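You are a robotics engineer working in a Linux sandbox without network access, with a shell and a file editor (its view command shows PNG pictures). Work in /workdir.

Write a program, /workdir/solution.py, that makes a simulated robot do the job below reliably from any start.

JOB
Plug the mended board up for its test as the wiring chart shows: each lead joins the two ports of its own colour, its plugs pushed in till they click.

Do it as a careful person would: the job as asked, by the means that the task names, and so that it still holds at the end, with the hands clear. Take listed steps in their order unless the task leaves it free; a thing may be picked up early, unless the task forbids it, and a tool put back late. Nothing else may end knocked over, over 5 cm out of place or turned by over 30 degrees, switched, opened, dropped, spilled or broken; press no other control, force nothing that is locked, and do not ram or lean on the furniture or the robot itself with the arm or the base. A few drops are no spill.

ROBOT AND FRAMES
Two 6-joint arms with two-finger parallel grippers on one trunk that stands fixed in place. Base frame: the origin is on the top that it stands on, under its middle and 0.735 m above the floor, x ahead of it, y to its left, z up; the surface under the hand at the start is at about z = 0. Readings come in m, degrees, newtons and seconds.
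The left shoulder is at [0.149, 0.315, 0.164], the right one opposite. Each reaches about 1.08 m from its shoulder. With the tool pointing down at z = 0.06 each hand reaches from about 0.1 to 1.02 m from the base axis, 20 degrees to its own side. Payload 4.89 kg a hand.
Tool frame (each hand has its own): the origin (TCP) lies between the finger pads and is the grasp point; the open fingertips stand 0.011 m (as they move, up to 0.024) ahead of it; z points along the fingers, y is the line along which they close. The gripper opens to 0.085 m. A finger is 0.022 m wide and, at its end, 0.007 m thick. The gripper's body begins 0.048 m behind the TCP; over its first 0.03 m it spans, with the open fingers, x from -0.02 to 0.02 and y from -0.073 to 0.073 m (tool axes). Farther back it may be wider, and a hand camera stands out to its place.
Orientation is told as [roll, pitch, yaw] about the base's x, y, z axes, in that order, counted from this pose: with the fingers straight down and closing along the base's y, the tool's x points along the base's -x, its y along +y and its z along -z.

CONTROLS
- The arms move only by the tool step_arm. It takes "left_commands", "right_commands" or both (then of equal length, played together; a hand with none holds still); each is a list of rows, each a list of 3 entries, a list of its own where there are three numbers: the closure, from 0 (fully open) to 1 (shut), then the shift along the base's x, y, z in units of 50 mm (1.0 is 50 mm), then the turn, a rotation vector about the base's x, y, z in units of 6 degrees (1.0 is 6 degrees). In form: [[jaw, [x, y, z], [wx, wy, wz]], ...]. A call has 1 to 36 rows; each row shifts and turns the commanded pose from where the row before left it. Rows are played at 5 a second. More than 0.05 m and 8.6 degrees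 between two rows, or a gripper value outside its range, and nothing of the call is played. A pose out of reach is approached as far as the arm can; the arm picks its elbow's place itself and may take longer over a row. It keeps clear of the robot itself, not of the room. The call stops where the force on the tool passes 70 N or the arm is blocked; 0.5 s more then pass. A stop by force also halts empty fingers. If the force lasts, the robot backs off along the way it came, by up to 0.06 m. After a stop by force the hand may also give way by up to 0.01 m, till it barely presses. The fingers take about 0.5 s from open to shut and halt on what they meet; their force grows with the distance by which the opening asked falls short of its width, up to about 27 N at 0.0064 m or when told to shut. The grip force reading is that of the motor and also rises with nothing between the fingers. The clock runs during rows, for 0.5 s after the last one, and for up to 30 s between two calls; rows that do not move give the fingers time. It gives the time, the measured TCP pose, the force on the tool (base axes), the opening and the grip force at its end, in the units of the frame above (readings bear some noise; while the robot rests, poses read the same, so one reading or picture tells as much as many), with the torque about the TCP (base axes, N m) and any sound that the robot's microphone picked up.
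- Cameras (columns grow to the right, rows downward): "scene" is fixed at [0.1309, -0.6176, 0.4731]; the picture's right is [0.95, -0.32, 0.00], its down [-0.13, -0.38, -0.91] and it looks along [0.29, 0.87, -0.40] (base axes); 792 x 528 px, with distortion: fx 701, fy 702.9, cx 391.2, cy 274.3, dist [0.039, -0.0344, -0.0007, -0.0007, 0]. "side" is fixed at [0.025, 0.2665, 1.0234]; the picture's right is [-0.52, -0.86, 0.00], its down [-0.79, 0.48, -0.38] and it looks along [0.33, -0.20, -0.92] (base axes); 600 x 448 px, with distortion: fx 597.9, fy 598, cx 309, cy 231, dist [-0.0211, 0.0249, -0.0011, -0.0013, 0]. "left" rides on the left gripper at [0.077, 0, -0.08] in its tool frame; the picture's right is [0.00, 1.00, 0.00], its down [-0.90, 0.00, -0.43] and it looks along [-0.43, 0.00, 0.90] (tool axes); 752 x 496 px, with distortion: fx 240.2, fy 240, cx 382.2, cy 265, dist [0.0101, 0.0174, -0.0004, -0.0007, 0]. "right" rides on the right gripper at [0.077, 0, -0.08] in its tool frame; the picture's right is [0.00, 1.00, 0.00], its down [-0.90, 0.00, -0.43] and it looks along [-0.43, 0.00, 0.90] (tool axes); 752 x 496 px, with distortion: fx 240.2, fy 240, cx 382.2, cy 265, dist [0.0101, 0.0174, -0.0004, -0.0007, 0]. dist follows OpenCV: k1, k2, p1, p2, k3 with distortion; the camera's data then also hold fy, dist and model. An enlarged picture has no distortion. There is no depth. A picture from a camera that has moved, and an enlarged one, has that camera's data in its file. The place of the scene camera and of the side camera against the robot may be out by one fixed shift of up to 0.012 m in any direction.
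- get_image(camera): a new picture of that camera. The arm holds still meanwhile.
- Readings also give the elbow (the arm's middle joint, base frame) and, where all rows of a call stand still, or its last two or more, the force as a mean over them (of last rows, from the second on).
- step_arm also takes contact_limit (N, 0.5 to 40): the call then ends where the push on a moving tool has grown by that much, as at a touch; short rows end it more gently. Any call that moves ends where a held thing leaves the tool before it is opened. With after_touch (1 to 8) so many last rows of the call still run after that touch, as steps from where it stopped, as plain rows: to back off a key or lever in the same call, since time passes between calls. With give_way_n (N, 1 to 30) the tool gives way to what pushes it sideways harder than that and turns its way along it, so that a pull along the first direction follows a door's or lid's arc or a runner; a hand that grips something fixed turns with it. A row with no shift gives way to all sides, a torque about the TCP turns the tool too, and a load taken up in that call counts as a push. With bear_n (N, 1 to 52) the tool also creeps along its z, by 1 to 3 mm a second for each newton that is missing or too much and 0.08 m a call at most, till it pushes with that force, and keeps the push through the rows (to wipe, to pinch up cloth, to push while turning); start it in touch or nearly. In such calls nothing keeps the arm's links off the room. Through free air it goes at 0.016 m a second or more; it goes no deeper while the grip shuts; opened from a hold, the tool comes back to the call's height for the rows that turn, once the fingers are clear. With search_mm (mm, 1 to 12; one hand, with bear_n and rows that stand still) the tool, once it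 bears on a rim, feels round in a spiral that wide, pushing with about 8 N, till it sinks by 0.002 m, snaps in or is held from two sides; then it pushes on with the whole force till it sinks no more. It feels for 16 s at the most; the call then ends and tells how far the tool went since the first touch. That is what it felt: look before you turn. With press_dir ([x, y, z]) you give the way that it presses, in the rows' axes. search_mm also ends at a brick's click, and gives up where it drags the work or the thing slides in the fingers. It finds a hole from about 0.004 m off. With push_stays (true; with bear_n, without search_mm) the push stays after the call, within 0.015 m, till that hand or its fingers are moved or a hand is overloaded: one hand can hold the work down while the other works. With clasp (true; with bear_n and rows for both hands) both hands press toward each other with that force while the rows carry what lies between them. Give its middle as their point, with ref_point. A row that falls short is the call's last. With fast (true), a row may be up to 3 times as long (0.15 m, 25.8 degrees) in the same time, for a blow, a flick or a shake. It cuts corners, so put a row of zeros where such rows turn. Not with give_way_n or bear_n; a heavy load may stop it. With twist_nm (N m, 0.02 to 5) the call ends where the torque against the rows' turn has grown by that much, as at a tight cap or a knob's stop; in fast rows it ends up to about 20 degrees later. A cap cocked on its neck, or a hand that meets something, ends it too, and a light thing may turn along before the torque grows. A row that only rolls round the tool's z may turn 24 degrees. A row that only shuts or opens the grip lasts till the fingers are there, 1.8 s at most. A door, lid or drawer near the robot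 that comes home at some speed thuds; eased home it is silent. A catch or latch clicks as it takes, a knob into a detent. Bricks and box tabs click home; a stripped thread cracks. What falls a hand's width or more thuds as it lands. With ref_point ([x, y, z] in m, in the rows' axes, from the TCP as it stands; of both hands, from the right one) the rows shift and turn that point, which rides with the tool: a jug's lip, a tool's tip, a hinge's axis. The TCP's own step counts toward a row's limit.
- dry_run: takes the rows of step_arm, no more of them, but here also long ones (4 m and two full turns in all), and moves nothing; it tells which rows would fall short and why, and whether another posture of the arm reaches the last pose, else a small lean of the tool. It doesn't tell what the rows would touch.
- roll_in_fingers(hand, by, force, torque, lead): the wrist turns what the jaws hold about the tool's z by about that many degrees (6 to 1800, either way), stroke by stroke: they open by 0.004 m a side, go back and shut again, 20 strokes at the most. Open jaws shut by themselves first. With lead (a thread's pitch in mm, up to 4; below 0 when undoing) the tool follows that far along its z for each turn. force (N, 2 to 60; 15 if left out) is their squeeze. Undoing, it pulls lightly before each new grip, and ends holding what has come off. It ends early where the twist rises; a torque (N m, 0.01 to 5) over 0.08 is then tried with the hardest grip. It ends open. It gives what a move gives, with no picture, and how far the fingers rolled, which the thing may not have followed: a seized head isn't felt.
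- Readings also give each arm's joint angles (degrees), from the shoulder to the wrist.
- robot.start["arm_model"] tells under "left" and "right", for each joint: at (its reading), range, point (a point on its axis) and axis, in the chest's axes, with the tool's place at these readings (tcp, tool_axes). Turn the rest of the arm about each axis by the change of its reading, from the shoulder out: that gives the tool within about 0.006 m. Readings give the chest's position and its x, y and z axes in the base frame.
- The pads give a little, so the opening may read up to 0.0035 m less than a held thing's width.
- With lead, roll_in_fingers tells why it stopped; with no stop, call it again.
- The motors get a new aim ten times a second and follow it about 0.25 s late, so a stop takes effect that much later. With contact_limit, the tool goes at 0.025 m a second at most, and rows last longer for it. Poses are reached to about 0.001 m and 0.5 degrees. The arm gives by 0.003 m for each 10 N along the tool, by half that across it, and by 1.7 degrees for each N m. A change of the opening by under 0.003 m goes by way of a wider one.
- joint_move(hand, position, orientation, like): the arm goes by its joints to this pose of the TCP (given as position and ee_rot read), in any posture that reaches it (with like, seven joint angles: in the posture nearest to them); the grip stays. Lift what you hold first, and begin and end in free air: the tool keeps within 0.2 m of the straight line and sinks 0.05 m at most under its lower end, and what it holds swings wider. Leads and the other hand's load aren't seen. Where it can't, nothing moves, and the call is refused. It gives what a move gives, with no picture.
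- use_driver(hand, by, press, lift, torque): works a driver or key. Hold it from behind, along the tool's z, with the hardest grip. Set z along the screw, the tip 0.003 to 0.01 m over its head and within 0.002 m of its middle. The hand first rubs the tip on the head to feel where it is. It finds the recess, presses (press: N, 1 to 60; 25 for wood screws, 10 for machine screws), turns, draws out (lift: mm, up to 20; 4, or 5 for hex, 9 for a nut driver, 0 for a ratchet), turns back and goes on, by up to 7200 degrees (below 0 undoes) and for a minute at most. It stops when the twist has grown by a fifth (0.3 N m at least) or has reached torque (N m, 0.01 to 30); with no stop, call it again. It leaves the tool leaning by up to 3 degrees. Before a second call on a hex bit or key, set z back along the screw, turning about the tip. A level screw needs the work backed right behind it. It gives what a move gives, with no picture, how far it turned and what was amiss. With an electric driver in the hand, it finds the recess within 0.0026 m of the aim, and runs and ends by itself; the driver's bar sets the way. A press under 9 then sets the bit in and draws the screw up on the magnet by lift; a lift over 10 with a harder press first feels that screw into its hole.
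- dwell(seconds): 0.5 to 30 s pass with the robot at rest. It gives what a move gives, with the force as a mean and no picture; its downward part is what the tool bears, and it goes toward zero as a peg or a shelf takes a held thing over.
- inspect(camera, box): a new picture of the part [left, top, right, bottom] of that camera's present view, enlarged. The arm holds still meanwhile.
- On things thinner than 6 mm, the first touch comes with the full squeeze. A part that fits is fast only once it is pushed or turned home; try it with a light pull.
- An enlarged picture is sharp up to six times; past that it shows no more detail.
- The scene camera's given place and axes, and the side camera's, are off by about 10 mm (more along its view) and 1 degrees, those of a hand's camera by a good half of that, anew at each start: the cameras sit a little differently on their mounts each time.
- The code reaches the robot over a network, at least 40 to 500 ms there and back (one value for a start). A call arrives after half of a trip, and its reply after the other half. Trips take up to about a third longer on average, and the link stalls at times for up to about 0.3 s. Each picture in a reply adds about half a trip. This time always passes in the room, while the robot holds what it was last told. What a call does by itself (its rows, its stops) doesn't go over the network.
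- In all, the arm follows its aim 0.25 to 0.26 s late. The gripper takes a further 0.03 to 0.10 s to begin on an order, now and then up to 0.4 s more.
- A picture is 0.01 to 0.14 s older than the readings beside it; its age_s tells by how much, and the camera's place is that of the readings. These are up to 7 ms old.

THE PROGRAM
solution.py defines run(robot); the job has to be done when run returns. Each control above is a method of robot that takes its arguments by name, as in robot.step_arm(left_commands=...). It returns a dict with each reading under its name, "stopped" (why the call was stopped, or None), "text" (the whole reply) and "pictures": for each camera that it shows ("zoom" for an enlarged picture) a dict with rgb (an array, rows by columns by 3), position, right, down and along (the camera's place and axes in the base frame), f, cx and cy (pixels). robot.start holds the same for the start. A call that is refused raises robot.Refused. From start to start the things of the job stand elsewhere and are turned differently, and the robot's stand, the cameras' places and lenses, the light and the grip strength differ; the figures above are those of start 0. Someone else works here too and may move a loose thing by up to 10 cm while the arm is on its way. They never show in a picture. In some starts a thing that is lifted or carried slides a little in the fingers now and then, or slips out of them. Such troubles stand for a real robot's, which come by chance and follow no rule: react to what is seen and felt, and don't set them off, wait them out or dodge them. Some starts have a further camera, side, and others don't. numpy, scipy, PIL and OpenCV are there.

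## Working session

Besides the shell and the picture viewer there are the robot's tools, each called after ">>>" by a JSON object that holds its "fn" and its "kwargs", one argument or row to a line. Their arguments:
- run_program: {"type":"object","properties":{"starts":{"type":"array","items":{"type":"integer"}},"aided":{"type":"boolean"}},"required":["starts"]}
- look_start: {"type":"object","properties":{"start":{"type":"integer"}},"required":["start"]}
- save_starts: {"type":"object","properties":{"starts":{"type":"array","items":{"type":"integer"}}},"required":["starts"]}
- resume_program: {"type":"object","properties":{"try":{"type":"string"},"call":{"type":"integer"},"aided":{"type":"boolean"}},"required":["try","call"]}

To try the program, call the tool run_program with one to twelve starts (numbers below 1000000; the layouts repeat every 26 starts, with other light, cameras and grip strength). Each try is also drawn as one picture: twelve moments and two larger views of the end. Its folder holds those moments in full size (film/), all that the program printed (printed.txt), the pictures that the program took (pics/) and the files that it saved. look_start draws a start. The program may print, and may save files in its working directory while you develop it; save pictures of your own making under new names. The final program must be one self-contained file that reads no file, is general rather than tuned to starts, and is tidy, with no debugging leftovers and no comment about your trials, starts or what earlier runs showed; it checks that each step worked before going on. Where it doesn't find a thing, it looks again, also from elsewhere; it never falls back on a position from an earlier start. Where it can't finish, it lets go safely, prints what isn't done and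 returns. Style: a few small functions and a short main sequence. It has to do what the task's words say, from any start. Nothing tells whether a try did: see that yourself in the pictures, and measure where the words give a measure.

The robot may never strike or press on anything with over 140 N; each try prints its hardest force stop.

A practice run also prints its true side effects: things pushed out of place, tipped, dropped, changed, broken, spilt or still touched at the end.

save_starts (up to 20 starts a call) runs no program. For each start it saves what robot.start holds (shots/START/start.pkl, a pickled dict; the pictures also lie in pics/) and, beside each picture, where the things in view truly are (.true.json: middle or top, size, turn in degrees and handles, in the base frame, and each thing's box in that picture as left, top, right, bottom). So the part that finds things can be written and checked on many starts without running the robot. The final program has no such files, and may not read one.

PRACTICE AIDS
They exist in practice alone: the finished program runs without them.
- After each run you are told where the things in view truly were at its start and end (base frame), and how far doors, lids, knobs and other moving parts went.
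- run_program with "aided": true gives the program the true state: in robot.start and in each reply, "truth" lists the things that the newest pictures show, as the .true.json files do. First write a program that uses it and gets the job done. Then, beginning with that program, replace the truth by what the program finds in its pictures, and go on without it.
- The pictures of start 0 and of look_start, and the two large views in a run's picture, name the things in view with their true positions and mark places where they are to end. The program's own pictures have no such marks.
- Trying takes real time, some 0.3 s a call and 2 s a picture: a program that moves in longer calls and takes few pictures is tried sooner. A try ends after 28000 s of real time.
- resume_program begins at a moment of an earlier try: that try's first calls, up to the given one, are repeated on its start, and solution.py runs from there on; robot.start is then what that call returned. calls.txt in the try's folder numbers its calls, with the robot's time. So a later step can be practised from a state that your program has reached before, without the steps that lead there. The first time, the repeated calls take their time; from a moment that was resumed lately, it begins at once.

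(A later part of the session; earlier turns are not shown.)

>>> {"fn": "run_program", "kwargs": {
  "starts": [41,63,50,51,59,55,46,40],
  "aided": true
}}

```text
start 41: the program ran to its end; ended at 708 s after 395 calls; force stops 1, the hardest at 70 N; side effects: none; picture: runs/029_start41/film.png
truly, at the start (base frame, m): blue lead middle [0.235, 0.053, 0.003]; blue plug middle [0.309, 0.122, 0.006], turned -61.0 degrees; blue plug middle [0.334, 0.077, 0.006], turned -61.0 degrees; green lead middle [0.229, 0.287, 0.003]; green plug middle [0.31, 0.348, 0.006], turned -67.0 degrees; green plug middle [0.329, 0.299, 0.006], turned -69.0 degrees; yellow lead middle [0.183, -0.037, 0.003]; yellow plug middle [0.281, -0.011, 0.006], turned -90.0 degrees; yellow plug middle [0.281, -0.063, 0.006], turned -90.0 degrees; red lead middle [0.257, 0.215, 0.003]; red plug middle [0.35, 0.254, 0.006], turned -84.0 degrees; red plug middle [0.358, 0.203, 0.006], turned -82.0 degrees; red scrap tray middle [0.32, 0.595, 0.014], turned -90.0 degrees; new copper stator middle [0.41, 0.715, 0.019], turned -90.0 degrees; wiring chart middle [0.6, 0.162, 0.133], turned -91.0 degrees; burnt stator middle [0.235, 0.715, 0.019], turned -90.0 degrees
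truly, at the end (base frame, m): blue lead middle [0.341, 0.317, 0.029]; blue plug middle [0.379, 0.425, 0.032], turned 90.0 degrees; blue plug middle [0.379, 0.236, 0.032], turned -90.0 degrees; green lead middle [0.286, 0.26, 0.018]; green plug middle [0.379, 0.32, 0.032], turned -91.0 degrees; green plug middle [0.379, 0.192, 0.032], turned -91.0 degrees; yellow lead middle [0.286, 0.088, 0.015]; yellow plug middle [0.379, 0.148, 0.032], turned -90.0 degrees; yellow plug middle [0.379, 0.02, 0.032], turned -90.0 degrees; red lead middle [0.316, -0.012, 0.027]; red plug middle [0.379, -0.085, 0.032], turned -90.0 degrees; red plug middle [0.379, 0.104, 0.032], turned -90.0 degrees; wiring chart middle [0.6, 0.162, 0.133], turned -91.0 degrees; white block capacitor middle [0.325, -0.32, 0.018], turned -90.0 degrees; power board leaflet middle [0.549, -0.49, 0.133], turned -90.0 degrees; finned heat sink middle [0.215, -0.305, 0.02], turned -90.0 degrees
All four leads are plugged in.

start 63: the program ran to its end; ended at 446 s after 233 calls; force stops 0; side effects: none; picture: runs/029_start63/film.png
truly, at the start (base frame, m): blue lead middle [0.247, 0.133, 0.003]; blue plug middle [0.347, 0.125, 0.006], turned -109.0 degrees; blue plug middle [0.33, 0.076, 0.006], turned -109.0 degrees; green lead middle [0.254, 0.462, 0.003]; green plug middle [0.355, 0.461, 0.006], turned -106.0 degrees; green plug middle [0.341, 0.411, 0.006], turned -106.0 degrees; yellow lead middle [0.125, 0.096, 0.003]; yellow plug middle [0.223, 0.07, 0.006], turned -120.0 degrees; yellow plug middle [0.196, 0.025, 0.006], turned -120.0 degrees; red lead middle [0.179, 0.255, 0.003]; red plug middle [0.28, 0.267, 0.006], turned -98.0 degrees; red plug middle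 [0.273, 0.216, 0.006], turned -98.0 degrees; wiring chart middle [0.596, 0.247, 0.133], turned -90.0 degrees; red scrap tray middle [0.32, 0.645, 0.014], turned -90.0 degrees; new copper stator middle [0.41, 0.765, 0.019], turned -90.0 degrees; blue relay middle [0.325, -0.2, 0.014], turned -90.0 degrees
truly, at the end (base frame, m): blue lead middle [0.315, 0.388, 0.02]; blue plug middle [0.379, 0.475, 0.032], turned -90.0 degrees; blue plug middle [0.379, 0.286, 0.032], turned -90.0 degrees; green lead middle [0.287, 0.306, 0.015]; green plug middle [0.379, 0.37, 0.032], turned -90.0 degrees; green plug middle [0.379, 0.242, 0.032], turned -90.0 degrees; yellow lead middle [0.286, 0.135, 0.016]; yellow plug middle [0.379, 0.198, 0.032], turned -90.0 degrees; yellow plug middle [0.379, 0.07, 0.032], turned -91.0 degrees; red lead middle [0.332, 0.062, 0.023]; red plug middle [0.379, -0.035, 0.032], turned -90.0 degrees; red plug middle [0.379, 0.154, 0.032], turned -90.0 degrees; wiring chart middle [0.596, 0.247, 0.133], turned -90.0 degrees; power board leaflet middle [0.549, -0.44, 0.133], turned -90.0 degrees; white block capacitor middle [0.325, -0.27, 0.018], turned -90.0 degrees; finned heat sink middle [0.215, -0.255, 0.02], turned -90.0 degrees
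All four leads are plugged in.

start 50: the program ran to its end; ended at 574 s after 291 calls; force stops 0; side effects: none; picture: runs/029_start50/film.png
truly, at the start (base frame, m): blue lead middle [0.25, 0.174, 0.003]; blue plug middle [0.352, 0.201, 0.006], turned -109.0 degrees; blue plug middle [0.335, 0.152, 0.006], turned -109.0 degrees; green lead middle [0.215, 0.307, 0.003]; green plug middle [0.29, 0.375, 0.006], turned -62.0 degrees; green plug middle [0.313, 0.329, 0.006], turned -63.0 degrees; yellow lead middle [0.255, -0.072, 0.003]; yellow plug middle [0.353, -0.046, 0.006], turned -90.0 degrees; yellow plug middle [0.353, -0.098, 0.006], turned -90.0 degrees; red lead middle [0.187, 0.208, 0.003]; red plug middle [0.267, 0.243, 0.006], turned -84.0 degrees; red plug middle [0.291, 0.229, 0.006], turned -73.0 degrees; wiring chart middle [0.596, 0.155, 0.133], turned -89.0 degrees; new copper stator middle [0.41, 0.715, 0.019], turned -90.0 degrees; red scrap tray middle [0.32, 0.595, 0.014], turned -90.0 degrees; blower motor leaflet middle [0.584, 0.88, 0.133], turned -90.0 degrees
truly, at the end (base frame, m): blue lead middle [0.316, 0.337, 0.017]; blue plug middle [0.379, 0.425, 0.032], turned -90.0 degrees; blue plug middle [0.379, 0.236, 0.032], turned -90.0 degrees; green lead middle [0.287, 0.256, 0.016]; green plug middle [0.379, 0.32, 0.032], turned -90.0 degrees; green plug middle [0.379, 0.192, 0.032], turned -90.0 degrees; yellow lead middle [0.286, 0.085, 0.015]; yellow plug middle [0.379, 0.148, 0.032], turned -90.0 degrees; yellow plug middle [0.379, 0.02, 0.032], turned -91.0 degrees; red lead middle [0.294, 0.011, 0.017]; red plug middle [0.379, 0.104, 0.032], turned -90.0 degrees; red plug middle [0.379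, -0.085, 0.032], turned -90.0 degrees; wiring chart middle [0.596, 0.155, 0.133], turned -89.0 degrees; power board leaflet middle [0.549, -0.49, 0.133], turned -90.0 degrees; white block capacitor middle [0.325, -0.32, 0.018], turned -90.0 degrees; blue relay middle [0.325, -0.25, 0.014], turned -90.0 degrees
All four leads are plugged in.

start 51: the program ran to its end; ended at 728 s after 438 calls; force stops 0; side effects: none; picture: runs/029_start51/film.png
truly, at the start (base frame, m): blue lead middle [0.202, 0.185, 0.004]; blue plug middle [0.302, 0.198, 0.007], turned -100.0 degrees; blue plug middle [0.291, 0.122, 0.006], turned -113.0 degrees; green lead middle [0.277, 0.311, 0.003]; green plug middle [0.37, 0.303, 0.006], turned -97.0 degrees; green plug middle [0.364, 0.251, 0.006], turned -97.0 degrees; yellow lead middle [0.211, -0.022, 0.003]; yellow plug middle [0.307, -0.055, 0.006], turned -124.0 degrees; yellow plug middle [0.278, -0.098, 0.006], turned -124.0 degrees; red lead middle [0.216, 0.181, 0.005]; red plug middle [0.274, 0.264, 0.006], turned -52.0 degrees; red plug middle [0.306, 0.226, 0.006], turned -49.0 degrees; wiring chart middle [0.595, 0.251, 0.133], turned -90.0 degrees; red scrap tray middle [0.32, 0.595, 0.014], turned -90.0 degrees; new copper stator middle [0.41, 0.715, 0.019], turned -90.0 degrees; burnt stator middle [0.235, 0.715, 0.019], turned -90.0 degrees
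truly, at the end (base frame, m): blue lead middle [0.311, 0.33, 0.019]; blue plug middle [0.379, 0.236, 0.032], turned -90.0 degrees; blue plug middle [0.379, 0.425, 0.032], turned -90.0 degrees; green lead middle [0.287, 0.267, 0.016]; green plug middle [0.379, 0.32, 0.032], turned -90.0 degrees; green plug middle [0.379, 0.192, 0.032], turned -90.0 degrees; yellow lead middle [0.286, 0.085, 0.016]; yellow plug middle [0.379, 0.148, 0.032], turned -90.0 degrees; yellow plug middle [0.379, 0.02, 0.032], turned -91.0 degrees; red lead middle [0.343, 0.009, 0.033]; red plug middle [0.379, -0.085, 0.032], turned -90.0 degrees; red plug middle [0.379, 0.104, 0.032], turned -90.0 degrees; wiring chart middle [0.595, 0.251, 0.133], turned -90.0 degrees; power board leaflet middle [0.549, -0.49, 0.133], turned -90.0 degrees; white block capacitor middle [0.325, -0.32, 0.018], turned -90.0 degrees; blue relay middle [0.325, -0.25, 0.014], turned -90.0 degrees
All four leads are plugged in.

start 59: the program ran to its end; ended at 608 s after 274 calls; force stops 0; side effects: none; picture: runs/029_start59/film.png
truly, at the start (base frame, m): blue lead middle [0.267, 0.067, 0.003]; blue plug middle [0.368, 0.062, 0.006], turned -108.0 degrees; blue plug middle [0.352, 0.013, 0.006], turned -108.0 degrees; green lead middle [0.259, 0.382, 0.003]; green plug middle [0.333, 0.451, 0.006], turned -62.0 degrees; green plug middle [0.357, 0.404, 0.006], turned -62.0 degrees; yellow lead middle [0.174, -0.015, 0.003]; yellow plug middle [0.269, 0.019, 0.006], turned -85.0 degrees; yellow plug middle [0.273, -0.032, 0.006], turned -85.0 degrees; red lead middle [0.193, 0.19, 0.003]; red plug middle [0.274, 0.251, 0.006], turned -68.0 degrees; red plug middle [0.294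, 0.203, 0.006], turned -68.0 degrees; wiring chart middle [0.593, 0.17, 0.133], turned -90.0 degrees; red scrap tray middle [0.32, 0.595, 0.014], turned -90.0 degrees; new copper stator middle [0.41, 0.715, 0.019], turned -90.0 degrees; burnt stator middle [0.235, 0.715, 0.019], turned -90.0 degrees
truly, at the end (base frame, m): blue lead middle [0.309, 0.337, 0.029]; blue plug middle [0.379, 0.236, 0.032], turned -90.0 degrees; blue plug middle [0.379, 0.425, 0.032], turned -90.0 degrees; green lead middle [0.286, 0.256, 0.016]; green plug middle [0.379, 0.32, 0.032], turned -90.0 degrees; green plug middle [0.379, 0.192, 0.032], turned -90.0 degrees; yellow lead middle [0.286, 0.085, 0.016]; yellow plug middle [0.379, 0.148, 0.032], turned -90.0 degrees; yellow plug middle [0.379, 0.02, 0.032], turned -90.0 degrees; red lead middle [0.293, 0.008, 0.024]; red plug middle [0.379, -0.085, 0.032], turned 90.0 degrees; red plug middle [0.379, 0.104, 0.032], turned 90.0 degrees; wiring chart middle [0.593, 0.17, 0.133], turned -90.0 degrees; white block capacitor middle [0.325, -0.32, 0.018], turned -90.0 degrees; power board leaflet middle [0.549, -0.49, 0.133], turned -90.0 degrees; blue relay middle [0.325, -0.25, 0.014], turned -90.0 degrees
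All four leads are plugged in.

start 55: the program ran to its end; ended at 450 s after 213 calls; force stops 0; side effects: none; picture: runs/029_start55/film.png
truly, at the start (base frame, m): blue lead middle [0.27, 0.128, 0.003]; blue plug middle [0.368, 0.168, 0.006], turned -94.0 degrees; blue plug middle [0.364, 0.116, 0.006], turned -94.0 degrees; green lead middle [0.259, 0.382, 0.003]; green plug middle [0.359, 0.397, 0.006], turned -96.0 degrees; green plug middle [0.353, 0.346, 0.006], turned -96.0 degrees; yellow lead middle [0.26, -0.111, 0.003]; yellow plug middle [0.331, -0.039, 0.006], turned -60.0 degrees; yellow plug middle [0.357, -0.084, 0.006], turned -60.0 degrees; red lead middle [0.207, 0.249, 0.003]; red plug middle [0.302, 0.212, 0.006], turned -126.0 degrees; red plug middle [0.271, 0.17, 0.006], turned -126.0 degrees; wiring chart middle [0.593, 0.17, 0.133], turned -90.0 degrees; new copper stator middle [0.41, 0.715, 0.019], turned -90.0 degrees; red scrap tray middle [0.32, 0.595, 0.014], turned -90.0 degrees; blower motor leaflet middle [0.584, 0.88, 0.133], turned -90.0 degrees
truly, at the end (base frame, m): blue lead middle [0.312, 0.338, 0.02]; blue plug middle [0.379, 0.425, 0.032], turned -90.0 degrees; blue plug middle [0.378, 0.236, 0.032], turned -90.0 degrees; green lead middle [0.287, 0.257, 0.015]; green plug middle [0.379, 0.32, 0.032], turned -90.0 degrees; green plug middle [0.379, 0.192, 0.032], turned -90.0 degrees; yellow lead middle [0.286, 0.085, 0.017]; yellow plug middle [0.379, 0.148, 0.032], turned -90.0 degrees; yellow plug middle [0.379, 0.02, 0.032], turned -91.0 degrees; red lead middle [0.336, -0.001, 0.027]; red plug middle [0.379, -0.085, 0.032], turned -90.0 degrees; red plug middle [0.379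, 0.104, 0.032], turned -90.0 degrees; wiring chart middle [0.593, 0.17, 0.133], turned -90.0 degrees; power board leaflet middle [0.549, -0.49, 0.133], turned -90.0 degrees; white block capacitor middle [0.325, -0.32, 0.018], turned -90.0 degrees; blue relay middle [0.325, -0.25, 0.014], turned -90.0 degrees
All four leads are plugged in.

start 46: the program ran to its end; ended at 440 s after 229 calls; force stops 0; side effects: none; picture: runs/029_start46/film.png
truly, at the start (base frame, m): blue lead middle [0.209, 0.07, 0.003]; blue plug middle [0.281, 0.091, 0.006], turned -55.0 degrees; blue plug middle [0.311, 0.048, 0.006], turned -55.0 degrees; green lead middle [0.234, 0.295, 0.003]; green plug middle [0.296, 0.373, 0.006], turned -56.0 degrees; green plug middle [0.331, 0.331, 0.006], turned -56.0 degrees; yellow lead middle [0.148, 0.027, 0.003]; yellow plug middle [0.248, 0.041, 0.006], turned -97.0 degrees; yellow plug middle [0.241, -0.01, 0.006], turned -97.0 degrees; red lead middle [0.184, 0.257, 0.004]; red plug middle [0.287, 0.249, 0.006], turned -109.0 degrees; red plug middle [0.266, 0.2, 0.006], turned -108.0 degrees; wiring chart middle [0.592, 0.155, 0.133], turned -89.0 degrees; new copper stator middle [0.41, 0.715, 0.019], turned -90.0 degrees; red scrap tray middle [0.32, 0.595, 0.014], turned -90.0 degrees; blue relay middle [0.325, -0.25, 0.014], turned -90.0 degrees
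truly, at the end (base frame, m): blue lead middle [0.355, 0.357, 0.02]; blue plug middle [0.379, 0.236, 0.032], turned -90.0 degrees; blue plug middle [0.379, 0.425, 0.032], turned -90.0 degrees; green lead middle [0.287, 0.256, 0.015]; green plug middle [0.379, 0.32, 0.032], turned -90.0 degrees; green plug middle [0.379, 0.192, 0.032], turned -90.0 degrees; yellow lead middle [0.286, 0.085, 0.016]; yellow plug middle [0.379, 0.148, 0.032], turned -90.0 degrees; yellow plug middle [0.379, 0.02, 0.032], turned -90.0 degrees; red lead middle [0.335, 0.0, 0.027]; red plug middle [0.379, -0.085, 0.032], turned -90.0 degrees; red plug middle [0.379, 0.104, 0.032], turned -90.0 degrees; wiring chart middle [0.592, 0.155, 0.133], turned -89.0 degrees; white block capacitor middle [0.325, -0.32, 0.018], turned -90.0 degrees; power board leaflet middle [0.549, -0.49, 0.133], turned -90.0 degrees; finned heat sink middle [0.215, -0.305, 0.02], turned -90.0 degrees
All four leads are plugged in.

start 40: the program ran to its end; ended at 453 s after 233 calls; force stops 0; side effects: none; picture: runs/029_start40/film.png
truly, at the start (base frame, m): blue lead middle [0.207, 0.002, 0.004]; blue plug middle [0.271, 0.071, 0.006], turned -62.0 degrees; blue plug middle [0.313, 0.03, 0.006], turned -68.0 degrees; green lead middle [0.25, 0.407, 0.003]; green plug middle [0.342, 0.448, 0.006], turned -81.0 degrees; green plug middle [0.35, 0.397, 0.006], turned -81.0 degrees; yellow lead middle [0.181, -0.026, 0.003]; yellow plug middle [0.283, -0.036, 0.007], turned -108.0 degrees; yellow plug middle [0.264, -0.083, 0.006], turned -110.0 degrees; red lead middle [0.193, 0.267, 0.003]; red plug middle [0.294, 0.277, 0.006], turned -99.0 degrees; red plug middle [0.285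, 0.226, 0.006], turned -99.0 degrees; wiring chart middle [0.593, 0.17, 0.133], turned -90.0 degrees; burnt stator middle [0.235, 0.715, 0.019], turned -90.0 degrees; new copper stator middle [0.41, 0.715, 0.019], turned -90.0 degrees; red scrap tray middle [0.32, 0.595, 0.014], turned -90.0 degrees
truly, at the end (base frame, m): blue lead middle [0.306, 0.335, 0.03]; blue plug middle [0.379, 0.236, 0.032], turned -90.0 degrees; blue plug middle [0.379, 0.425, 0.032], turned -90.0 degrees; green lead middle [0.287, 0.256, 0.014]; green plug middle [0.379, 0.32, 0.032], turned -90.0 degrees; green plug middle [0.379, 0.192, 0.032], turned -90.0 degrees; yellow lead middle [0.287, 0.083, 0.014]; yellow plug middle [0.379, 0.148, 0.032], turned -90.0 degrees; yellow plug middle [0.379, 0.02, 0.032], turned -90.0 degrees; red lead middle [0.303, 0.012, 0.03]; red plug middle [0.379, -0.085, 0.032], turned -90.0 degrees; red plug middle [0.379, 0.104, 0.032], turned -90.0 degrees; wiring chart middle [0.593, 0.17, 0.133], turned -90.0 degrees; white block capacitor middle [0.325, -0.32, 0.018], turned -90.0 degrees; power board leaflet middle [0.549, -0.49, 0.133], turned -90.0 degrees; finned heat sink middle [0.215, -0.305, 0.02], turned -90.0 degrees
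All four leads are plugged in.
```

```bash
cd /workdir; python3 dev/sum.py 029
```

```text
029_start40  b^ Y^. Y. r^ R^. R. G^. G. B^. B.++++++++
029_start41  b^ b^ Y^. Y. R^. R[yaw125]. g^ G. G. B[yaw-232]. B[yaw-154]<n5,p16>!fail@416!stop B(-3,0,34)[lean25]!roll+!miss@455 B(-10,0,34)[lean25] B!miss@488 B(-3,0,27)!!FORCE!stop!roll-!miss@512 B!miss@520 B!pop[unplug]^<n9,p-7> B[yaw-200]!reach!roll-!miss@588 B(-3,0,34)[yaw-203]!roll+!miss@624 B(-10,0,34)[yaw-188] B[lean25]<n10,p-23>+++ -0.9++++
029_start46  b^ Y^. Y. R^. R[yaw-137]. g[lean25]^ G. G. B^. B.++++ -1.9+++
029_start50  b^!stop Y^. Y<n9,p-9> r(-5,0,27)^!stop r[yaw152] R(-32,0,14)[yaw-159]!stop^ R[lean25]^<n8,p-24> R[yaw-139]. g[lean25]^ G. G. B^. B[yaw-183].++++++++
029_start51  b^ Y^. Y. r^!stop R^. R[yaw-126]. G^. G. B!roll-!miss@368 B(-3,0,34)[lean25]!reach!roll+!miss@398 B(-10,0,34)[nopose]!miss@408 B[lean-25][yaw-138]!stop!stop!miss@420 B(-3,0,34)!roll-!miss@450 B[lean25]^!stop B(-3,0,34)[yaw-166]^. B(-5,4,34)[lean-25][yaw150]!stop B(-3,0,34)[lean25] B<n5,p22>!fail@613 B(-3,0,34)[lean25]!stop B(-10,0,34)<n8,p19>!fail@667!stop B[lean25]!stop.++++++++
029_start55  b^ Y^<n10,p-8> Y. R^. R[yaw-138]. G^. G. B^. B[yaw-178].++++++++
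029_start59  b^ Y^. Y. r^!stop R[yaw-137]. R. g^ G(-32,0,20) g[lean25] G. G. B^. B.++++++++
029_start63  b^ r^ Y^. Y. R^. R(-5,4,27)<n10,p11> G^. G. B^<n10,p10> B[yaw-177].++++++++
```

```bash
cd /workdir && cat dev/mk.sh && wc -l dev/p/*.py && cat dev/p/a_vision.py
```

```text
#!/bin/sh
cd /workdir
cat dev/p/a_vision.py dev/p/b_work.py > dev/prog.py
if [ "$1" = final ]; then cp dev/prog.py solution.py; else cat dev/prog.py dev/p/z_hook.py > solution.py; fi
python3 -c "import sys; sys.path.insert(0,'.'); import solution" && wc -l dev/prog.py
   277 dev/p/a_vision.py
   276 dev/p/a_vision_v3.py
    48 dev/p/arm0.py
   534 dev/p/b_work.py
   452 dev/p/b_work_v2.py
   461 dev/p/b_work_v2b.py
   485 dev/p/b_work_v3.py
   533 dev/p/b_work_v4.py
    77 dev/p/vis0.py
    35 dev/p/vis1.py
    29 dev/p/x1.py
    67 dev/p/z_hook.py
    15 dev/p/z_pull.py
     9 dev/p/z_reach.py
    30 dev/p/z_roll.py
     5 dev/p/z_stress.py
  3333 total
"""Plugs four coloured leads into the test board, each between the two ports of its own colour.

The left arm does the work. Its camera first finds the ports and, from several sides, its own place on the hand.
Loose plugs are moved out of the way before a lead is laid over their place. Lengths are in m, angles in degrees.
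"""
from collections import Counter, defaultdict, namedtuple
from itertools import combinations, permutations, product

import cv2
import numpy as np
from scipy.ndimage import gaussian_filter1d, map_coordinates, maximum_filter
from scipy.optimize import least_squares
from scipy.spatial.transform import Rotation

MM = 0.001
X, Y, Z = np.eye(3)
COLOURS = {"yellow": (49, 10, 0.56), "red": (1, 16, 0.38), "green": (136, 28, 0.27), "blue": (218, 22, 0.33)}

LABEL_Z, LABEL_BACK, LABEL_HALF = 0.044, 0.0100, (0.0061, 0.0130)
SLOT_Z = 0.0325
PLUG_Z, PLUG_NOSE = 0.006, 0.011
LOOP_DEPTH, SLACK_REACH = 0.175, 0.25
TIP_WIDTH = {"yellow": 9.2, "red": 11.6, "green": 14.0, "blue": 7.0}
USUAL_HOLD = np.array([0.005, 0, -0.020])
FULL_OPENING, FINGER_HALF, FINGER_LENGTH = 0.085, 0.011, 0.0242
BASE_ROOM, TRUNK_ROOM, CARRY_Z = 0.275, 0.14, 0.076
NARROW_RELEASE, WIDE_RELEASE = 0.027, 0.046
MOST_MISSES, MOST_TURNS, MOST_ROUNDS = 6, 20, 6
PARK = np.array([0.35, -0.4, 0.36])

OVERVIEWS = [(0.36, 0.2, 0.25), (0.33, 0.15, 0.33), (0.40, 0.28, 0.30), (0.36, 0.2, 0.25)]
BOARD_VIEWS = [(0, 45, 0, 0), (0, 0, -22, 0), (-0.03, -45, 0, 0), (-0.05, 0, 0, 25), (0, 0, 20, 0), (0.05, 0, 0, -25),
               (0.15, 0, 0, 0), (-0.15, 0, 0, 0)]
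LOOKOUTS = [(0.04, 0, 0.27), (0.07, -0.12, 0.22), (0.02, 0.12, 0.22), (0.12, -0.03, 0.25)]

Plug = namedtuple("Plug", "colour middle yaw score")
Grip = namedtuple("Grip", "along side height opening lean", defaults=[0])
Hold = namedtuple("Hold", "offset lean")
Spot = namedtuple("Spot", "middle cost")
Table = namedtuple("Table", "plugs corner maps")
Effort = namedtuple("Effort", "turns misses")

GRIPS = [Grip(*grip) for grip in [*product((-5, -3, -10), (0, -3, 3), (0, 4), (34, 27)),
                                  *product((-32, -42), range(-8, 9), [0], (20, 14))]]
ALONG_COST, OPENING_COST = {-5: 0, -3: 6, -10: 12, -32: 110, -42: 120}, {34: 0, 27: 7, 20: 0, 14: 10}
CABLE_WIDTHS, PLUG_WIDTHS, FLAT_WIDTHS = (0.0012, 0.0075), (0.0105, 0.022), (0.0165, 0.0191)
LEAN = 25
SEATED_GRIP, STACKED_HEIGHT = Grip(-5, 0, 0, 27), 14


def turn(yaw=0.0, pitch=0.0, roll=0.0):
    return Rotation.from_euler("xyz", [roll, pitch, yaw], degrees=True)


def grid(*ranges):
    return np.stack(np.meshgrid(*ranges, indexing="ij"), -1).reshape(-1, len(ranges)).astype(float)


def apart(a, b):
    """Horizontal distance between points."""
    return np.linalg.norm(np.asarray(a)[..., :2] - np.asarray(b)[..., :2], axis=-1)


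# ---------------------------------------------------------------- pictures

class View:
    """A picture of the hand camera. `mount` is the camera's shift and turn against its nominal place."""

    def __init__(self, picture, mount):
        self.picture, self.rgb = picture, picture["rgb"].astype(np.float32)
        self.set_mount(mount)

    def set_mount(self, mount):
        p = self.picture
        axes = Rotation.from_matrix(np.array([p["right"], p["down"], p["along"]]).T)
        self.origin = p["position"] + axes.apply(mount[:3])
        self.axes = (axes * Rotation.from_rotvec(mount[3:])).as_matrix()
        return self

    def project(self, points):
        p = self.picture
        local = (np.asarray(points) - self.origin) @ self.axes
        x, y = np.moveaxis(local[..., :2] / np.maximum(local[..., 2:], MM), -1, 0)
        k1, k2, p1, p2, k3 = p.get("dist", np.zeros(5))
        r = np.minimum(x * x + y * y, 6.0)
        gain = 1 + r * (k1 + r * (k2 + r * k3))
        x, y = x * gain + 2 * p1 * x * y + p2 * (r + 2 * x * x), y * gain + 2 * p2 * x * y + p1 * (r + 2 * y * y)
        return np.stack([p["cx"] + p["f"] * x, p["cy"] + p.get("fy", p["f"]) * y], -1)

    def sample(self, image, points):
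        return sample(image, self.project(points)[..., ::-1])

    def from_above(self, corner, size, z):
        """The level plane at height z as a picture of one pixel a millimetre; rows run along x, columns along y."""
        points = grid(corner[0] + np.arange(size[0]) * MM, corner[1] + np.arange(size[1]) * MM, [z])
        pixels = self.project(points).reshape(*size, 2).astype(np.float32)
        return cv2.remap(self.rgb, pixels, None, cv2.INTER_LINEAR)


def sample(image, places):
    return map_coordinates(image, np.moveaxis(places, -1, 0), order=1)


def colour_mask(rgb, colour):
    middle, spread, least = COLOURS[colour]
    hue, saturation, value = cv2.split(cv2.cvtColor(rgb, cv2.COLOR_RGB2HSV))
    return ((abs((hue - middle + 180) % 360 - 180) < spread) & (saturation > least) & (value > 25)).astype(np.float32)


def box_mean(image, rows, columns):
    """Mean of the image over a range of row and column offsets from each pixel."""
    n = max(map(abs, rows + columns))
    kernel = np.zeros((2 * n + 1, 2 * n + 1), np.float32)
    kernel[n + rows[0]:n + rows[1] + 1, n + columns[0]:n + columns[1] + 1] = 1
    return cv2.filter2D(image, -1, kernel / kernel.sum())


def steepest_rise(view, image, points, way, reach):
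    """How far along `way` from the points the image rises most steeply, and its rise there per 0.1 mm."""
    shifts = np.arange(-reach, reach + 1e-9, 0.1 * MM)
    rise = gaussian_filter1d(view.sample(image, points + shifts[:, None, None] * way).mean(1), 3, order=1, mode="nearest")
    return shifts[rise.argmax()], rise.max()


# ---------------------------------------------------------------- finding the ports

def find_labels(view, corner=(0.2, -0.45), size=(480, 1250)):
    """White port labels as (colour, middle), the clearest first."""
    top = view.from_above(corner, size, LABEL_Z)
    white = top.min(2) / max(np.percentile(view.rgb.min(2), 60), 1)
    label = box_mean(white, (-6, 6), (-13, 13))
    around = [box_mean(white, *box) for box in
              (((-6, 6), (15, 18)), ((-6, 6), (-18, -15)), ((-11, -8), (-13, 13)), ((8, 10), (-13, 13)))]
    contrast = (label - np.mean(around, 0)) * (label > 1.1 * np.max(around, 0)) * (np.min(around, 0) > 0.01)
    peaks = np.argwhere((contrast == maximum_filter(contrast, 21)) & (contrast > 0.3))
    front = box_mean(top, (-12, -8), (-11, 11))
    masks = {colour: colour_mask(front, colour) for colour in COLOURS}
    return [(colour, np.r_[corner + at * MM, LABEL_Z]) for at in sorted(peaks, key=lambda at: -contrast[tuple(at)])
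            for colour in COLOURS if masks[colour][tuple(at)]]


def find_label_row(view):
    """The labels of all ports, two of each colour in one row, from right to left; None if they aren't all seen."""
    labels = find_labels(view)
    for (_, a), (_, b) in combinations(labels, 2):
        row = [(colour, p) for colour, p in labels if abs(np.cross(b - a, p - a)[2]) < 4 * MM * apart(a, b)]
        row = [label for colour in COLOURS for label in [label for label in row if label[0] == colour][:2]]
        if len(row) == 2 * len(COLOURS):
            return sorted(row, key=lambda label: label[1][1])
    return None


def label_middle(view, guess):
    """The exact middle of a label from its four edges, or None where it isn't seen well."""
    white, middle = view.rgb.min(2), guess.copy()
    for axis, other, half, length in ((X, Y, *LABEL_HALF), (Y, X, *LABEL_HALF[::-1])):
        line = middle + np.linspace(-0.8, 0.8, 21)[:, None] * length * other
        (near, rise), (far, fall) = (steepest_rise(view, white, line - half * way, way, 2 * MM) for way in (axis, -axis))
        if min(rise, fall) < 1 or abs(near + far) > 1.5 * MM:
            return None
        middle += (near - far) / 2 * axis
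    return middle


def fit_mount(sightings, mount, labels):
    """Camera mount and label places that best explain the sightings (view, label index, pixel), and the misses."""
    def unpack(q):
        return q[:6], np.c_[q[6:].reshape(-1, 2), labels[:, 2]]

    def misses(q):
        new_mount, places = unpack(q)
        for view in {view for view, _, _ in sightings}:
            view.set_mount(new_mount)
        return np.r_[np.ravel([view.project(places[i]) - pixel for view, i, pixel in sightings]),
                     10 * (places - labels).ravel()]

    fit = least_squares(misses, np.r_[mount, labels[:, :2].ravel()], loss="soft_l1", f_scale=0.3, x_scale=MM)
    return *unpack(fit.x), abs(misses(fit.x)[:2 * len(sightings)])


def calibrate(views, row):
    """Camera mount and label places from views of the board; None if the views don't agree."""
    colours, labels = [colour for colour, _ in row], np.array([place for _, place in row])
    corner, size = labels.min(0)[:2] - 0.06, (np.ptp(labels, axis=0)[:2] / MM + 120).astype(int)
    sightings = [(view, i, view.project(seen)) for view in views for colour, seen in find_labels(view, corner, size)
                 for i, place in enumerate(labels)
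                 if colour == colours[i] and apart(seen, place) < 0.03 and apart(seen, view.origin) < view.origin[2]]
    if len(sightings) < 16:
        return None
    mount, _, _ = fit_mount(sightings, np.zeros(6), labels)
    row = find_label_row(views[0].set_mount(mount))
    if row is None:
        return None
    labels = np.array([place for _, place in row])
    for _ in range(2):
        sightings = [(view, i, view.project(seen)) for view in views for i, place in enumerate(labels)
                     if (seen := label_middle(view.set_mount(mount), place)) is not None]
        if len(sightings) < 20:
            return None
        mount, labels, misses = fit_mount(sightings, mount, labels)
    return (mount, labels) if np.median(misses) < 0.4 else None


# ---------------------------------------------------------------- finding the plugs

# A plug's plan in mm, along it (toward the tip) and across it, from its middle.
PLUG_INSIDE = grid(np.linspace(-11, 9.5, 6), np.linspace(-7.5, 7.5, 4))
PLUG_OUTSIDE = np.r_[grid(np.linspace(-10.5, 9, 6), [-11, 11]), grid([-14.5, 13], np.linspace(-7, 7, 4))]
PLUG_TIP, PLUG_BOOT = grid([13.5, 15, 16.5], [-2, 0, 2]), grid([-17.5, -16.5, -15.5], [-1, 0, 1])
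PLUG_CABLE = grid([-26, -24, -22], [-1, 0, 1])


def laid_out(points, poses):
    """Points of a plug's plan for each of the poses (row, column, yaw)."""
    turned = np.exp(1j * np.radians(poses[:, 2:])) * (points[:, 0] + 1j * points[:, 1])
    return poses[:, None, :2] + np.stack([turned.real, turned.imag], -1)


def find_plugs(view, colours, corner, size, z=PLUG_Z):
    """Plugs lying at height z: a coloured body with a bright tip before it and a dark boot behind it."""
    top, found = view.from_above(corner, size, z), []
    light = top.min(2) / max(np.median(top.min(2)[top.min(2) > 0]) if top.any() else 1, 1)
    for colour in colours:
        mask = colour_mask(top, colour)
        mask *= 1 - cv2.dilate(cv2.erode(mask, np.ones((38, 38))), np.ones((70, 70)))
        soft = cv2.GaussianBlur(mask, None, 1.5)

        def score(poses):
            inside, outside, cable, tip, boot = (sample(image, laid_out(points, poses)).mean(1) for image, points in (
                (soft, PLUG_INSIDE), (soft, PLUG_OUTSIDE), (soft, PLUG_CABLE), (light, PLUG_TIP), (light, PLUG_BOOT)))
            return inside - 0.6 * outside + 0.15 * cable + 0.4 * np.clip(tip - boot, -1, 1)

        cores = 2 * np.argwhere(box_mean(mask, (-5, 5), (-5, 5))[::2, ::2] > 0.6)
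        poses = np.array([[*core, yaw] for core in cores for yaw in range(-180, 180, 12)], float).reshape(-1, 3)
        scores = score(poses)
        while len(poses) and scores.max() > 0.7:
            best = poses[scores.argmax()]
            for scale in (1, 0.5, 0.25):
                near = best + scale * grid(range(-2, 3), range(-2, 3), range(-8, 9, 2))
                best = near[score(near).argmax()]
            found.append(Plug(colour, np.r_[corner + best[:2] * MM, z], (best[2] + 180) % 360 - 180, score(best[None])[0]))
            scores[apart(poses, best) < 16] = 0
    return sorted(found, key=lambda plug: -plug.score)


def held_pose(view, colour, position, rotation):
    """Middle (tool axes, from the TCP) and nose-down pitch of the held plug, and how many of its edges bear that out."""
    tint, light = (cv2.GaussianBlur(image / max(np.percentile(image[100:400, 270:480], 97), 20), None, 2)
                   for image in (colour_mask(view.rgb, colour) * np.ptp(view.rgb, axis=2), view.rgb.min(2)))
    edges = [(tint, (-19.1, 0, 2), -X), (tint, (-12.5, 0, 2.9), Z), (tint, (10.5, 0, 5.8), -X), (light, (19.3, 0, 1.9), -X)]
    for side in (-1, 1):
        edges += [(tint, (-12.3, 6 * side, -5.7), Z), (tint, (9, 8.95 * side, 4.5), -side * Y),
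                  (light, (17.5, TIP_WIDTH[colour] / 2 * side, 2), -side * Y)]

    def placed(poses, point):
        """A point of the plug (mm) in the base frame, for poses (x, y, z in mm, pitch) against the tool."""
        pitch = Rotation.from_rotvec(poses[..., 3:] * Y, degrees=True)
        return position + rotation.apply(poses[..., :3] + pitch.apply(point)) * MM

    sight = rotation.inv().apply(position - view.origin) + USUAL_HOLD
    sight /= np.linalg.norm(sight)
    poses = np.r_[USUAL_HOLD / MM, 0] + grid(np.arange(-13, 13, 0.7), range(-12, 13, 4), range(-45, 46, 3)) @ [
        [*np.cross(sight, Y), 0], [sight[0], 0, sight[2], 0], [0, 0, 0, 1]]
    match = sum(side * np.minimum(view.sample(image, placed(poses, point + side * 1.2 * inward)), 0.6)
                for image, point, inward in edges for side in (1, -1))
    pose = poses[match.argmax()]
    for reach in (2.0 * MM, 1.2 * MM):
        seen = []
        for image, point, inward in edges:
            at, way = placed(pose, point), rotation.apply(inward)
            shift, rise = steepest_rise(view, image, at[None], way, reach)
            if rise > 0.01:
                seen.append((point, 0 if inward[1] else 1, view.project(at + shift * way)))
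        fit = least_squares(lambda q: [(view.project(placed(q, point)) - pixel)[axis] for point, axis, pixel in seen]
                            + list((q - np.r_[USUAL_HOLD / MM, 0]) * [0.2, 0.2, 0.2, 0.05]), pose, loss="soft_l1")
        pose = fit.x
    return pose[:3] * MM, pose[3], np.sum(abs(fit.fun[:len(seen)]) < 3)
```

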